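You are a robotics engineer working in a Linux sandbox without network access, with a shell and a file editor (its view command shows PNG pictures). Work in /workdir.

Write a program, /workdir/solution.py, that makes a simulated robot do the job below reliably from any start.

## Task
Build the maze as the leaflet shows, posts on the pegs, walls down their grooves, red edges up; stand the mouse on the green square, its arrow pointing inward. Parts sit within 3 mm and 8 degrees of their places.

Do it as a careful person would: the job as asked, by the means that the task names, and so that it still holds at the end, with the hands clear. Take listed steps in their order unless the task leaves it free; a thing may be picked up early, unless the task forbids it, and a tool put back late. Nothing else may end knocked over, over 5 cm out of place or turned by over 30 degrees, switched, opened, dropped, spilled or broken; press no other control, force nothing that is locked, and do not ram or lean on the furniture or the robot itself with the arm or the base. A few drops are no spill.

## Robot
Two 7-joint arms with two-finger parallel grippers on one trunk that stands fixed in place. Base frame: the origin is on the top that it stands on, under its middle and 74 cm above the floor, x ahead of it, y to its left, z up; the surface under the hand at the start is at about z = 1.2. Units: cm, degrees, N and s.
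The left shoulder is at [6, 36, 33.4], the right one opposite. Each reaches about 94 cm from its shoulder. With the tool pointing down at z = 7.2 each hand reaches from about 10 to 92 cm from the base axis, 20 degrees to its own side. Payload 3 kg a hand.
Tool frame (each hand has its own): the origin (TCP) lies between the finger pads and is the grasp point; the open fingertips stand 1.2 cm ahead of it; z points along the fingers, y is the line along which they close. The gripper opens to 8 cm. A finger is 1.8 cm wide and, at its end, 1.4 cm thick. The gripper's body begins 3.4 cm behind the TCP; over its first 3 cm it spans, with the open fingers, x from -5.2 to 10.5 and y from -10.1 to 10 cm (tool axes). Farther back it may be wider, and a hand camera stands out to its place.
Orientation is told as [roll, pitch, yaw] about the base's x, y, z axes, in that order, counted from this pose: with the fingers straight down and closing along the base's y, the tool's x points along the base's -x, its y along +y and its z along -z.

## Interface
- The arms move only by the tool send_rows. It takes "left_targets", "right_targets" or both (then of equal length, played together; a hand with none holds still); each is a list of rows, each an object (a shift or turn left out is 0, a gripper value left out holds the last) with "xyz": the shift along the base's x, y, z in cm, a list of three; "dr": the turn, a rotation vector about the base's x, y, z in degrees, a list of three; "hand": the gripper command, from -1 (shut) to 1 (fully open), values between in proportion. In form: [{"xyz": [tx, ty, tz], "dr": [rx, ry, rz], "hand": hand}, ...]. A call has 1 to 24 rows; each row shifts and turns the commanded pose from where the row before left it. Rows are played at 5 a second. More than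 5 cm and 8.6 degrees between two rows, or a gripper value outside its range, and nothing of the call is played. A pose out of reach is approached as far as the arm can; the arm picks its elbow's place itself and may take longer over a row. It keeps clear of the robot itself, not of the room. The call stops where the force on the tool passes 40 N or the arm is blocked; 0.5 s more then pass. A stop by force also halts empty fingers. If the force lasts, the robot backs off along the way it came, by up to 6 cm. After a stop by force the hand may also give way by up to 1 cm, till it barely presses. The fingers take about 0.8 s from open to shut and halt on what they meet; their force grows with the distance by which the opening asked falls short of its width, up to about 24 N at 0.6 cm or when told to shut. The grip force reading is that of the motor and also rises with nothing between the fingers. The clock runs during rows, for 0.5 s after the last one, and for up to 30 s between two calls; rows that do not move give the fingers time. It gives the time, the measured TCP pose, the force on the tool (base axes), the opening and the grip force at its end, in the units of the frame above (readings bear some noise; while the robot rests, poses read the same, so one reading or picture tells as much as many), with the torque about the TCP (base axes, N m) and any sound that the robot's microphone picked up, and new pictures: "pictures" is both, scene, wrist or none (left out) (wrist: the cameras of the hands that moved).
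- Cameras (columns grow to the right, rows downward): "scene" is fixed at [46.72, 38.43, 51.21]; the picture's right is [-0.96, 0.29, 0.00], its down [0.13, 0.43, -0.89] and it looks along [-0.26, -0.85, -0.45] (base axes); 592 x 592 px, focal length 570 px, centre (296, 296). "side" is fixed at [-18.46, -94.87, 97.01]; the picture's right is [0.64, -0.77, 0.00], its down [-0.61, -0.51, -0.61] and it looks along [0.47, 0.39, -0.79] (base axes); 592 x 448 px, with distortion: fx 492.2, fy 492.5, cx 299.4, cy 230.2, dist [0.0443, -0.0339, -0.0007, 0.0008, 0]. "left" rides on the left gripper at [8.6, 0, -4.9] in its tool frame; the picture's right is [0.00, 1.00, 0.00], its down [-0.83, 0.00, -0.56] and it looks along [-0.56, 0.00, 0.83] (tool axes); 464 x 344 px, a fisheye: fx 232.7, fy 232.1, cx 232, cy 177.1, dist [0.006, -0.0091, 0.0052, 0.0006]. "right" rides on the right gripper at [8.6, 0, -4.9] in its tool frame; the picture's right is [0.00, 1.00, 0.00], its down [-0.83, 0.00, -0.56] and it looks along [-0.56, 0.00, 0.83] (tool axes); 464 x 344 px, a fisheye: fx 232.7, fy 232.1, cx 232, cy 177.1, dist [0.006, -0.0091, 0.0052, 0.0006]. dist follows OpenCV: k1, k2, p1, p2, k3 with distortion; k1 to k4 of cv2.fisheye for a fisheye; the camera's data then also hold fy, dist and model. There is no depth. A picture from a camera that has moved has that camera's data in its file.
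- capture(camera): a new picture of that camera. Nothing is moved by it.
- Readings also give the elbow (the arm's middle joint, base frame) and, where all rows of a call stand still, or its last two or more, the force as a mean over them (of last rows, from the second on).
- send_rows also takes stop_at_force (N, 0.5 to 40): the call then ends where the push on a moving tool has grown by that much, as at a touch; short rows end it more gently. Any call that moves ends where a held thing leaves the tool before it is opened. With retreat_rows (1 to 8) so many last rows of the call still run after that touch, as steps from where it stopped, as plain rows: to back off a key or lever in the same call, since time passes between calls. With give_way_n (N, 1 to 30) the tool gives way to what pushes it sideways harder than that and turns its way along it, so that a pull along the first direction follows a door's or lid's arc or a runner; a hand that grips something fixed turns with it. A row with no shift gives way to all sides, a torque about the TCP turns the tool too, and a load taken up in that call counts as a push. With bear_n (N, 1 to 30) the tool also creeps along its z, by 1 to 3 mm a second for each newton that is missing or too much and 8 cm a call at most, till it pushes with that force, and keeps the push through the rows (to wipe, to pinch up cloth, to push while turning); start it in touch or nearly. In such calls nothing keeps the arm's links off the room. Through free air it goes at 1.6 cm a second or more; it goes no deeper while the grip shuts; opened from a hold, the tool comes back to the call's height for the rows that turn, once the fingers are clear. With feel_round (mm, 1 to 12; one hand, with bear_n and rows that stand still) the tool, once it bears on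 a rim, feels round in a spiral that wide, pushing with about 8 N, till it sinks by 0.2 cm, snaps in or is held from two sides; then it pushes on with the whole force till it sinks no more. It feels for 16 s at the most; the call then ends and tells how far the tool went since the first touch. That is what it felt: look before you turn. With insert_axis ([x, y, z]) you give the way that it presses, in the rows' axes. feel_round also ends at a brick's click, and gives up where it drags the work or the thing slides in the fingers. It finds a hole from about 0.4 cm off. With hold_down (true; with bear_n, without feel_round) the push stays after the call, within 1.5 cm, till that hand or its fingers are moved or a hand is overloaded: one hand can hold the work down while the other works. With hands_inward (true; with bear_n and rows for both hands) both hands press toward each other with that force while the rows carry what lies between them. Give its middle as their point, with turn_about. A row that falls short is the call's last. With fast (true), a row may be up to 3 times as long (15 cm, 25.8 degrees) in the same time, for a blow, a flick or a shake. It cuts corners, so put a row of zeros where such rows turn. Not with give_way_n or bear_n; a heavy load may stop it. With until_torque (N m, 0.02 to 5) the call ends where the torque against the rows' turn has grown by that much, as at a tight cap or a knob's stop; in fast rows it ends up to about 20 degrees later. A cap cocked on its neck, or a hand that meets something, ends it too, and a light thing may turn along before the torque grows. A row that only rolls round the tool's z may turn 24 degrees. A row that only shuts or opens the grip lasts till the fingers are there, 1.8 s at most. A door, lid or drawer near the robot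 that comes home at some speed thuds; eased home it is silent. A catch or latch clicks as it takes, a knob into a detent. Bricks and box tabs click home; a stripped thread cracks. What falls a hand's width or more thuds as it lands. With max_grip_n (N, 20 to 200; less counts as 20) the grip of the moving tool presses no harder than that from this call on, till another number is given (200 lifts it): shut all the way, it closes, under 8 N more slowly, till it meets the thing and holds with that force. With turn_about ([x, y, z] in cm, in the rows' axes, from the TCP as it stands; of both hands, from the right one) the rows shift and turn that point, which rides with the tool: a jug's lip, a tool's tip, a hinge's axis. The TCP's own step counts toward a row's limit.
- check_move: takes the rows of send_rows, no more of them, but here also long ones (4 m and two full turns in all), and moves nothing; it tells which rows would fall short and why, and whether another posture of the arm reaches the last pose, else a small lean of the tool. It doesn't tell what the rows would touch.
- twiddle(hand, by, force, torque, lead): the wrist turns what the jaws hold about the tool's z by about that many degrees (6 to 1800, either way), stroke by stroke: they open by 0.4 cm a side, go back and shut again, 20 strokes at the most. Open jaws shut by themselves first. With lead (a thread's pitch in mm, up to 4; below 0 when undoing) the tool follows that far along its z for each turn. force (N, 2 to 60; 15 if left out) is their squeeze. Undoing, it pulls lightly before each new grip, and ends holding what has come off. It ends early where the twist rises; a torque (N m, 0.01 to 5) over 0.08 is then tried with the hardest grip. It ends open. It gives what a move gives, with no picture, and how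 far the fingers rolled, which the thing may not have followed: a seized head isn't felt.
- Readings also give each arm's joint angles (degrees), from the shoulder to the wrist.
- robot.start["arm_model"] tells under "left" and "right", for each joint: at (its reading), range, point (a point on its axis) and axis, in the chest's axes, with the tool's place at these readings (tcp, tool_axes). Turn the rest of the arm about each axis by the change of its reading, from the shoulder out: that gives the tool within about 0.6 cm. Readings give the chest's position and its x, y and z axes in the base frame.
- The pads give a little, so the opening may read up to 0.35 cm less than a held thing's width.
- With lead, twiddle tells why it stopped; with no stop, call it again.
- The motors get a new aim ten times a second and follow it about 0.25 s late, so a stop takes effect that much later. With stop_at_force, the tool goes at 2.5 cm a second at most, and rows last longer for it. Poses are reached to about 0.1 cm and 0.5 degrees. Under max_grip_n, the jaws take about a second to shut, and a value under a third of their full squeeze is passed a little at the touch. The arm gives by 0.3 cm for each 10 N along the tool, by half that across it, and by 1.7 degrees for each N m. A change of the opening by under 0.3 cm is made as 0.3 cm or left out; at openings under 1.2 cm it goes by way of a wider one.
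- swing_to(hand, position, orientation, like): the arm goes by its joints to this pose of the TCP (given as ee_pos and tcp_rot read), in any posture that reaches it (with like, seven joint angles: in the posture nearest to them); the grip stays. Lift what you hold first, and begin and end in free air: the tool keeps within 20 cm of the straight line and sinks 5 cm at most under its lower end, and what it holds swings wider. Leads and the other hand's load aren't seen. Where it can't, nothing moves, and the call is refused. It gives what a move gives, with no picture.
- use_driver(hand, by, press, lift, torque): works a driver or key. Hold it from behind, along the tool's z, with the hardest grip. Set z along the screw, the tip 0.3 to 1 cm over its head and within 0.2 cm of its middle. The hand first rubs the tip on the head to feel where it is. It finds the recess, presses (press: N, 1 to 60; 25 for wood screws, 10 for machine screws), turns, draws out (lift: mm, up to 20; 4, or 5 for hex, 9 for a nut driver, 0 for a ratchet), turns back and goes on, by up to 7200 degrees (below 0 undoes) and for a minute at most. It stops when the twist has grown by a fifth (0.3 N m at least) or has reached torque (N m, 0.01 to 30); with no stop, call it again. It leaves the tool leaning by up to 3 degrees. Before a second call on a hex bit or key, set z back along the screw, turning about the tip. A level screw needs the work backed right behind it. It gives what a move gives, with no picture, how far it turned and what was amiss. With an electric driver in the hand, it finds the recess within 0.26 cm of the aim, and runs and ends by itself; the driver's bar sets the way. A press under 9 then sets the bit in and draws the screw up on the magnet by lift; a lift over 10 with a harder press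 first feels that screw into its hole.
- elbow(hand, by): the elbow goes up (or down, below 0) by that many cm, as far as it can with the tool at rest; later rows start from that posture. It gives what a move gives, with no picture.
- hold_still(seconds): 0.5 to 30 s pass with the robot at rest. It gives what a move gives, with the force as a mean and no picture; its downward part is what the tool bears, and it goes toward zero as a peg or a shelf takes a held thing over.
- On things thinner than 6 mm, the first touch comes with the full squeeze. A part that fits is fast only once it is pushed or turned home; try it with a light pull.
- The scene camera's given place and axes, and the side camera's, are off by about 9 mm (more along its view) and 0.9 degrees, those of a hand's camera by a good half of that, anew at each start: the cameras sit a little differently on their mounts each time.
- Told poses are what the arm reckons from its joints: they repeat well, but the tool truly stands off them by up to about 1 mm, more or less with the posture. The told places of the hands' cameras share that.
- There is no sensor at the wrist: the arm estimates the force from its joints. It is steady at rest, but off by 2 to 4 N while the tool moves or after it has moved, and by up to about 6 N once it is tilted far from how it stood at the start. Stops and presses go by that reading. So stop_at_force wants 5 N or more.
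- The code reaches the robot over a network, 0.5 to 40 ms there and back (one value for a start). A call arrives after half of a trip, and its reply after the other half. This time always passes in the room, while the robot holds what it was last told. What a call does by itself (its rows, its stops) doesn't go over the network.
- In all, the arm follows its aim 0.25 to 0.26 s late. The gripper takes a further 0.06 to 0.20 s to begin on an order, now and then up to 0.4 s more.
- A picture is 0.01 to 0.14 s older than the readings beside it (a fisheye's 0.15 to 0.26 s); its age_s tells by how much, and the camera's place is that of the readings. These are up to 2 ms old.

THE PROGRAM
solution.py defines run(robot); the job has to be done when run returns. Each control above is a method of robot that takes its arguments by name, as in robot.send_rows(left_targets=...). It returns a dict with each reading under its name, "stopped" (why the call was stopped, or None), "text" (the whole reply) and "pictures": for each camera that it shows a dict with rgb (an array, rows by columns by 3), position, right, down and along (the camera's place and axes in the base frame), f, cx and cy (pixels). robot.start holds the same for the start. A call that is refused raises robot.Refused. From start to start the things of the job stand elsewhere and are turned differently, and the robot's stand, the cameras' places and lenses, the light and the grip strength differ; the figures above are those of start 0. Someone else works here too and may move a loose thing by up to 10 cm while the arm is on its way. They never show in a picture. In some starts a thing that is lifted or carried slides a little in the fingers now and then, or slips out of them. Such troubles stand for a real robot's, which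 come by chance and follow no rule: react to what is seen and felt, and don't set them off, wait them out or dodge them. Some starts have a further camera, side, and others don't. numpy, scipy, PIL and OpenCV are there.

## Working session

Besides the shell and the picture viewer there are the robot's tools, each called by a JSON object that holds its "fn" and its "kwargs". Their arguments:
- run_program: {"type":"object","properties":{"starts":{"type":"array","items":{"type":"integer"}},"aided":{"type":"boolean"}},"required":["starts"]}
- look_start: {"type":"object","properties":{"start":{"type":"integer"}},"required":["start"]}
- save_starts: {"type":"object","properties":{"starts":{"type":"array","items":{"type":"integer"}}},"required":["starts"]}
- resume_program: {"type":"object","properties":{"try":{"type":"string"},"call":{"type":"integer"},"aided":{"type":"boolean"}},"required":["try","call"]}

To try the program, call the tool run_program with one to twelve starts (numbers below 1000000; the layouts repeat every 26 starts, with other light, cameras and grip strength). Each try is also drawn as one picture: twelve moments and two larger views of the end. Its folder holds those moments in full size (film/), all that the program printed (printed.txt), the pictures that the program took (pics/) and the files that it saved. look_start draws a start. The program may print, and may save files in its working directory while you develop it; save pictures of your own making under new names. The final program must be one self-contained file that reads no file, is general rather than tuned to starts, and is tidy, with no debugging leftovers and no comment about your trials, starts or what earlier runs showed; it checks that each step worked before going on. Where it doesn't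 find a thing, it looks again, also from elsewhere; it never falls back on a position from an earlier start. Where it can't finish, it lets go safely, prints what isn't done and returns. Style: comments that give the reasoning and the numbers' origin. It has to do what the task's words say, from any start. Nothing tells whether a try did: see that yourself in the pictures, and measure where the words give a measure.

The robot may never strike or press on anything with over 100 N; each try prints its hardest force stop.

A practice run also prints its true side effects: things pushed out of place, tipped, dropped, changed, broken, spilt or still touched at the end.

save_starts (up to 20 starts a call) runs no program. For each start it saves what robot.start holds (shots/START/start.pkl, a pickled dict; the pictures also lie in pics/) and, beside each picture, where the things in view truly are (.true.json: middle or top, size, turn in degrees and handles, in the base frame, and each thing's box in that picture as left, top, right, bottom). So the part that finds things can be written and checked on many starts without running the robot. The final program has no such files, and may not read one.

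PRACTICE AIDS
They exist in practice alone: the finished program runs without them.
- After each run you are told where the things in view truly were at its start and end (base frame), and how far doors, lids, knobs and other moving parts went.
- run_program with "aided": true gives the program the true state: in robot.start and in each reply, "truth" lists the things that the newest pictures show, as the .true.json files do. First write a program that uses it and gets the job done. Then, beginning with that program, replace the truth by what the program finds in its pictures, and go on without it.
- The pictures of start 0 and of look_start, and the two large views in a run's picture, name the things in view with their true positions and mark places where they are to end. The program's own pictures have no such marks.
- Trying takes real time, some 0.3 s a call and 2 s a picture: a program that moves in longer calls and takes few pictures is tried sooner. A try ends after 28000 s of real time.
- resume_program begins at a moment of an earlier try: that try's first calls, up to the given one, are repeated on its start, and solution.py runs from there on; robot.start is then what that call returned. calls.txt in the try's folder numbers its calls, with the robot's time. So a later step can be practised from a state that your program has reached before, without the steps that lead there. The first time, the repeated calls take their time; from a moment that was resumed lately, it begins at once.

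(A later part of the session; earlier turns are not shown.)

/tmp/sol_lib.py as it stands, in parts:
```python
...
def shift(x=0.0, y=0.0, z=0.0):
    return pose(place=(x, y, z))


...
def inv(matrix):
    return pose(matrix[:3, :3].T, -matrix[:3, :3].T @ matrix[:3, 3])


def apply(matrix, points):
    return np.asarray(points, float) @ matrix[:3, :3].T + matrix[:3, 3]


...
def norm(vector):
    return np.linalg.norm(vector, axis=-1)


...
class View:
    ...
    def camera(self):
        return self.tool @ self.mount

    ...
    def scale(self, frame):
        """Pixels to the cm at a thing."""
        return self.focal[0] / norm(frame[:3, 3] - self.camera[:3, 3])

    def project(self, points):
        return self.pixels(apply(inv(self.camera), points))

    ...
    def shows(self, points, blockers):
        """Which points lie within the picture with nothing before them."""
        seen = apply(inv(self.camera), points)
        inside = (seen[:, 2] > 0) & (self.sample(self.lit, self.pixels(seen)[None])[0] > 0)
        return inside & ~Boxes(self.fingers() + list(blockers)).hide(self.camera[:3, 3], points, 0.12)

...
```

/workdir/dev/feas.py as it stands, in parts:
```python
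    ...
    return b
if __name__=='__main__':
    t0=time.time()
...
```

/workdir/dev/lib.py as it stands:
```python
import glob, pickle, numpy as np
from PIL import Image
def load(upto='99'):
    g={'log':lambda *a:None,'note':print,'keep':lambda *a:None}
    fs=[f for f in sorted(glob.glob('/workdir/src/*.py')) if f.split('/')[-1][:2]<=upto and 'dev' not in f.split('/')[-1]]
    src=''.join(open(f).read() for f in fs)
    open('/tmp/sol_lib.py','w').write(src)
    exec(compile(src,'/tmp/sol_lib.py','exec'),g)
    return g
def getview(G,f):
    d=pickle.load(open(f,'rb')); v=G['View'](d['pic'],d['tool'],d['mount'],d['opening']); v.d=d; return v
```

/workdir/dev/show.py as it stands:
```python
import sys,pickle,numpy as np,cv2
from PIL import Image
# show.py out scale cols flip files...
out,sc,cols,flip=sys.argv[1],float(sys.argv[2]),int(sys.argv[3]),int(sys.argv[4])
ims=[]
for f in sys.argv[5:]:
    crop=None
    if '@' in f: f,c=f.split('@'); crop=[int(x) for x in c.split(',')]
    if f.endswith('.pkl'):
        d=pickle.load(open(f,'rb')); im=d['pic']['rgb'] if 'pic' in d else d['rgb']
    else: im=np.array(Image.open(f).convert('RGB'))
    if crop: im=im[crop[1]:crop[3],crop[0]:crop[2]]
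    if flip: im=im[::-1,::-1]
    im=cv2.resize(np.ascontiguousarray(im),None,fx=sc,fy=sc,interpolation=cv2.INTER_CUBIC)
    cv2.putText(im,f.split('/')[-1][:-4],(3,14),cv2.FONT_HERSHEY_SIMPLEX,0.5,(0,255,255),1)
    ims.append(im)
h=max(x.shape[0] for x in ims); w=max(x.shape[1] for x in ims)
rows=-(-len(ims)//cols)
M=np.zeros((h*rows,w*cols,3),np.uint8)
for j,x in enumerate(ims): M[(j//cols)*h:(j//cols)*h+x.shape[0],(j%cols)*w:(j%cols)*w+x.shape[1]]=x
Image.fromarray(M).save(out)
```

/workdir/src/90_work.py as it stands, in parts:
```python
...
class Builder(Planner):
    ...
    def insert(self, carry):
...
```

```bash
cd /workdir; python - <<'EOF'
import pickle,itertools,collections
out=pickle.load(open('runs/012_start19/ask.pkl','rb'))
print(collections.Counter(o[7][:28] for o in out))
print('|y|:',list(range(18,-10,-3)))
for k,g in itertools.groupby(out,key=lambda o:o[:4]):
    g=list(g)
    if all(o[5]<=1 for o in g): continue
    print('%-5s %4d t%4d z%3d'%k,' '.join(('%5.1f%s'%(o[6],'b' if 'body' in o[7] else 'j' if 'joint' in o[7] else 'o' if 'other' in o[7] else '?') if 1<o[5]<25 else '   -- ' if o[5]<=1 else '  free') for o in g))
EOF
python dev/show.py /tmp/a.png 1.5 2 0 shots/19/pics/000_side.png runs/012_start19/v002.pkl runs/012_start19/v003.pkl shots/3/pics/000_side.png
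```

```text
Counter({'the arm would meet the robot': 311, 'joint 4 at its end (1 is at ': 33, '': 11, 'joint 4, 7 at its end (1 is ': 2, 'joint 1, 4, 7 at its end (1 ': 2, 'joint 2, 4 at its end (1 is ': 1})
|y|: [18, 15, 12, 9, 6, 3, 0, -3, -6, -9]
left     0 t   0 z  3  14.3b   free   4.0b   6.0b   5.0b  13.0b  13.5b  13.0b   5.1b   6.4b
left     0 t   0 z 12    --   20.8j  14.9j   2.1b   2.2b   9.5b  10.7b  10.8b   6.0b   7.2b
left     0 t  45 z  3  10.4b   free   2.4b   2.1b   4.6b   6.5b   6.6b   6.5b   6.0b   2.1b
left     0 t  45 z 12  12.0j   4.8j  -2.8j  -0.9b  -0.9b   3.6b   2.8b   3.6b  -0.9b  -0.9b
left     0 t -25 z  3  19.2b   free   6.7b   8.0b  15.1b  17.7b  19.2b  17.7b  15.0b  16.8b
left     0 t -25 z 12    --     --   21.2j   5.2b   5.7b  12.6b  13.7b  12.5b  11.4b  13.6b
left    90 t   0 z  3    --     --   20.4b  16.8b   9.6b  12.8b  13.1b  12.8b  12.0b  12.0b
left    90 t   0 z 12    --     --   19.9b  12.7b   0.3b  10.8b  10.3b  10.8b  12.0b  12.0b
left    90 t  45 z  3    --     --     --     --   19.2b  16.8b  13.4b  14.7b  15.6b  12.3b
left    90 t  45 z 12    --     --     --     --     --     --    9.6b  10.8b  10.4b   9.3b
left    90 t -25 z  3  10.8b   5.9b   6.3b   9.1b  12.6b  14.4b  14.4b  12.0b   8.4b   3.6b
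left    90 t -25 z 12  10.8b  -1.2b   2.2b   8.4b   9.3b  10.4b  10.1b   9.6b   6.0b   3.6b
left   180 t   0 z  3  14.0b   free   4.2b   5.2b   5.1b   8.1b   9.6b   8.0b   5.0b   6.0b
left   180 t   0 z 12    --   20.6j  14.9j   2.2b   2.2b   6.0b   5.5b   6.6b   6.0b   7.2b
left   180 t  45 z  3  20.8b   5.0b  10.8b  13.7b  16.8b  21.6b  21.2b  21.6b  15.6b  15.1b
left   180 t  45 z 12    --     --   22.8j  10.8b  13.6b  18.3b  20.4b  18.6b  12.9b  15.6b
left   180 t -25 z  3  13.2j   free   1.9b   3.1b   4.4b   7.2b   6.2b   7.2b   4.3b   3.1b
left   180 t -25 z 12  15.6j  11.0j   5.3j   0.4b   0.4b   3.6b   2.7b   3.6b   2.4b   0.4b
right    0 t   0 z  3  14.3b   free   4.1b   5.0b   5.1b  13.0b  13.5b  13.0b   5.1b   6.3b
right    0 t   0 z 12    --   20.6j  14.9j   2.1b   2.2b   9.4b  10.7b  10.8b   6.0b   7.2b
right    0 t  45 z  3  10.4b   free   2.4b   2.2b   6.0b   6.6b   6.7b   6.6b   6.0b   2.1b
right    0 t  45 z 12  12.0j   4.8j  -2.8j  -0.9b  -0.8b   2.6b   2.8b   2.6b  -0.9b  -0.9b
right    0 t -25 z  3  19.2b   free   6.7b   8.0b  15.0b  17.7b  19.2b  17.7b  15.1b  16.8b
right    0 t -25 z 12    --     --   21.3j   5.1b   5.6b  12.5b  13.7b  12.7b  11.2b  13.5b
right  -90 t   0 z  3    --     --   20.4b  16.8b   4.4b  12.9b  14.4b  12.8b  12.0b  12.0b
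right  -90 t   0 z 12    --     --   19.9b  12.5b   0.3b  10.8b  10.4b  10.8b  12.0b  12.0b
right  -90 t  45 z  3    --     --     --     --   19.2b  16.8b  13.5b  14.7b  15.6b  12.3b
right  -90 t  45 z 12    --     --     --     --     --     --    9.6b  10.8b  10.4b   9.3b
right  -90 t -25 z  3  10.8b   5.9b   6.4b   9.2b  12.7b  14.4b  14.4b  12.0b   9.6b   3.6b
right  -90 t -25 z 12   9.3b  -1.2b   2.2b   8.4b   9.4b  10.5b  10.2b   9.6b   6.0b   3.6b
right -180 t   0 z  3  13.9b   free   4.2b   5.2b   5.0b   8.1b   9.6b   8.0b   5.0b   6.0b
right -180 t   0 z 12    --   21.6j  14.6j   2.2b   2.2b   6.0b   5.5b   7.2b   6.0b   7.2b
right -180 t  45 z  3  20.7b   free  10.7b  13.6b  16.8b  21.6b  21.2b  21.6b  14.8b  15.1b
right -180 t  45 z 12    --     --   22.8j  10.8b  14.4b  18.3b  20.4b  18.6b  14.4b  15.6b
right -180 t -25 z  3  13.2j   free   2.0b   3.1b   4.5b   6.2b   6.2b   6.2b   4.4b   3.1b
right -180 t -25 z 12  15.6j  11.0j   5.4j   0.4b   0.4b   3.6b   2.7b   3.6b   2.4b   0.4b
```

View /tmp/a.png

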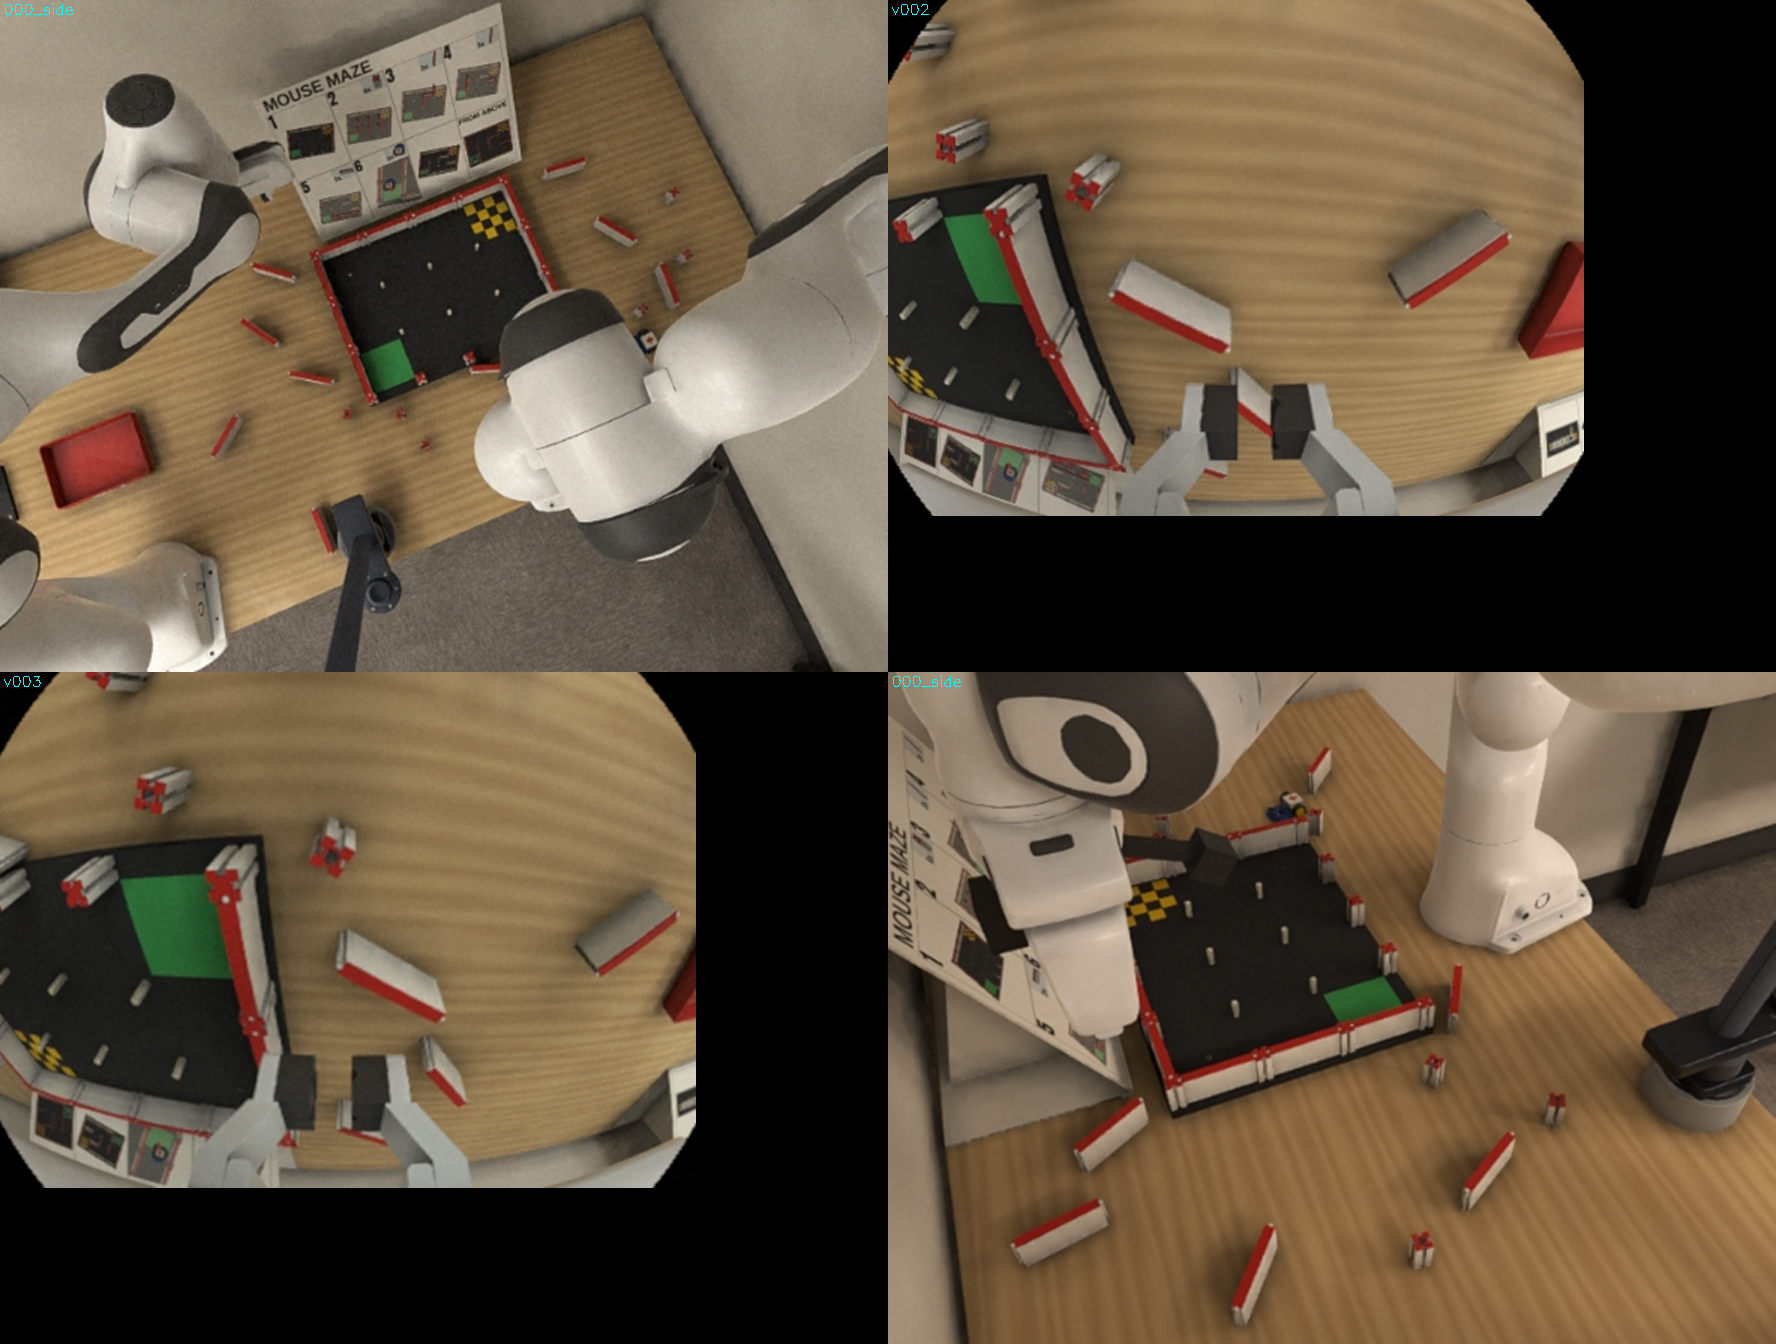

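```bash
cd /workdir; cat > dev/o4.py <<'EOF'
import sys,glob,pickle; sys.path.insert(0,'dev')
from lib import *; from truth import *
G=load(); globals().update(G)
import cv2
def wire(box):
    f,lo,hi=box; c=np.array(list(itertools.product(*zip(lo,hi))),float)
    return [apply(f,np.linspace(a,b,12)) for a,b in itertools.combinations(c,2) if (a!=b).sum()==1]
def cyl(x,y,r,z0,z1):
    a=np.linspace(0,2*np.pi,40); return [np.c_[x+r*np.cos(a),y+r*np.sin(a),a*0+z] for z in (z0,z1)]
if __name__=='__main__':
    C=[]
    for f in sorted(glob.glob('runs/0*_start*/v*.pkl')):
        try: v=getview(G,f)
        except Exception as e: continue
        fr=shift(2,0,5); sc=v.scale(fr); p=v.project(fr[:3,3][None])[0]
        if sc>5.5 and 70<p[0]<394 and 50<p[1]<294 and apply(inv(v.camera),fr[:3,3])[2]>0 and v.shows(fr[:3,3][None],[])[0]: C.append((sc,f,v,p))
    C.sort(key=lambda c:-c[0]); ims=[]; eyes=[]
    for sc,f,v,p in C:
        e=v.camera[:3,3]
        if any(norm(e-o)<9 for o in eyes): continue
        eyes.append(e); r=int(sc*13); k=520/(2*r)
        im=cv2.resize(cv2.getRectSubPix(v.rgb,(2*r,2*r),(float(p[0]),float(p[1]))),(520,520),interpolation=cv2.INTER_CUBIC)
        im=np.clip(255*(im/255.)**0.6,0,255).astype(np.uint8)
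        for L,col in [(w,(0,255,0)) for w in wire((np.eye(4),(-10,-3,6.5),(6,3,8.5)))]+[(w,(255,0,0)) for w in cyl(0,0,5,0,3.5)]:
            cv2.polylines(im,[((v.project(L)-p)*k+260).astype(np.int32)],False,col,1)
        cv2.putText(im,f[5:]+str(e.round()),(2,12),0,0.45,(0,255,255)); ims.append(im)
    ims=ims[:6]
    while len(ims)<6: ims.append(ims[0]*0)
    Image.fromarray(np.vstack([np.hstack(ims[:3]),np.hstack(ims[3:])])).save('/tmp/m.png')
EOF
python dev/o4.py
```

```text
(no output)
```

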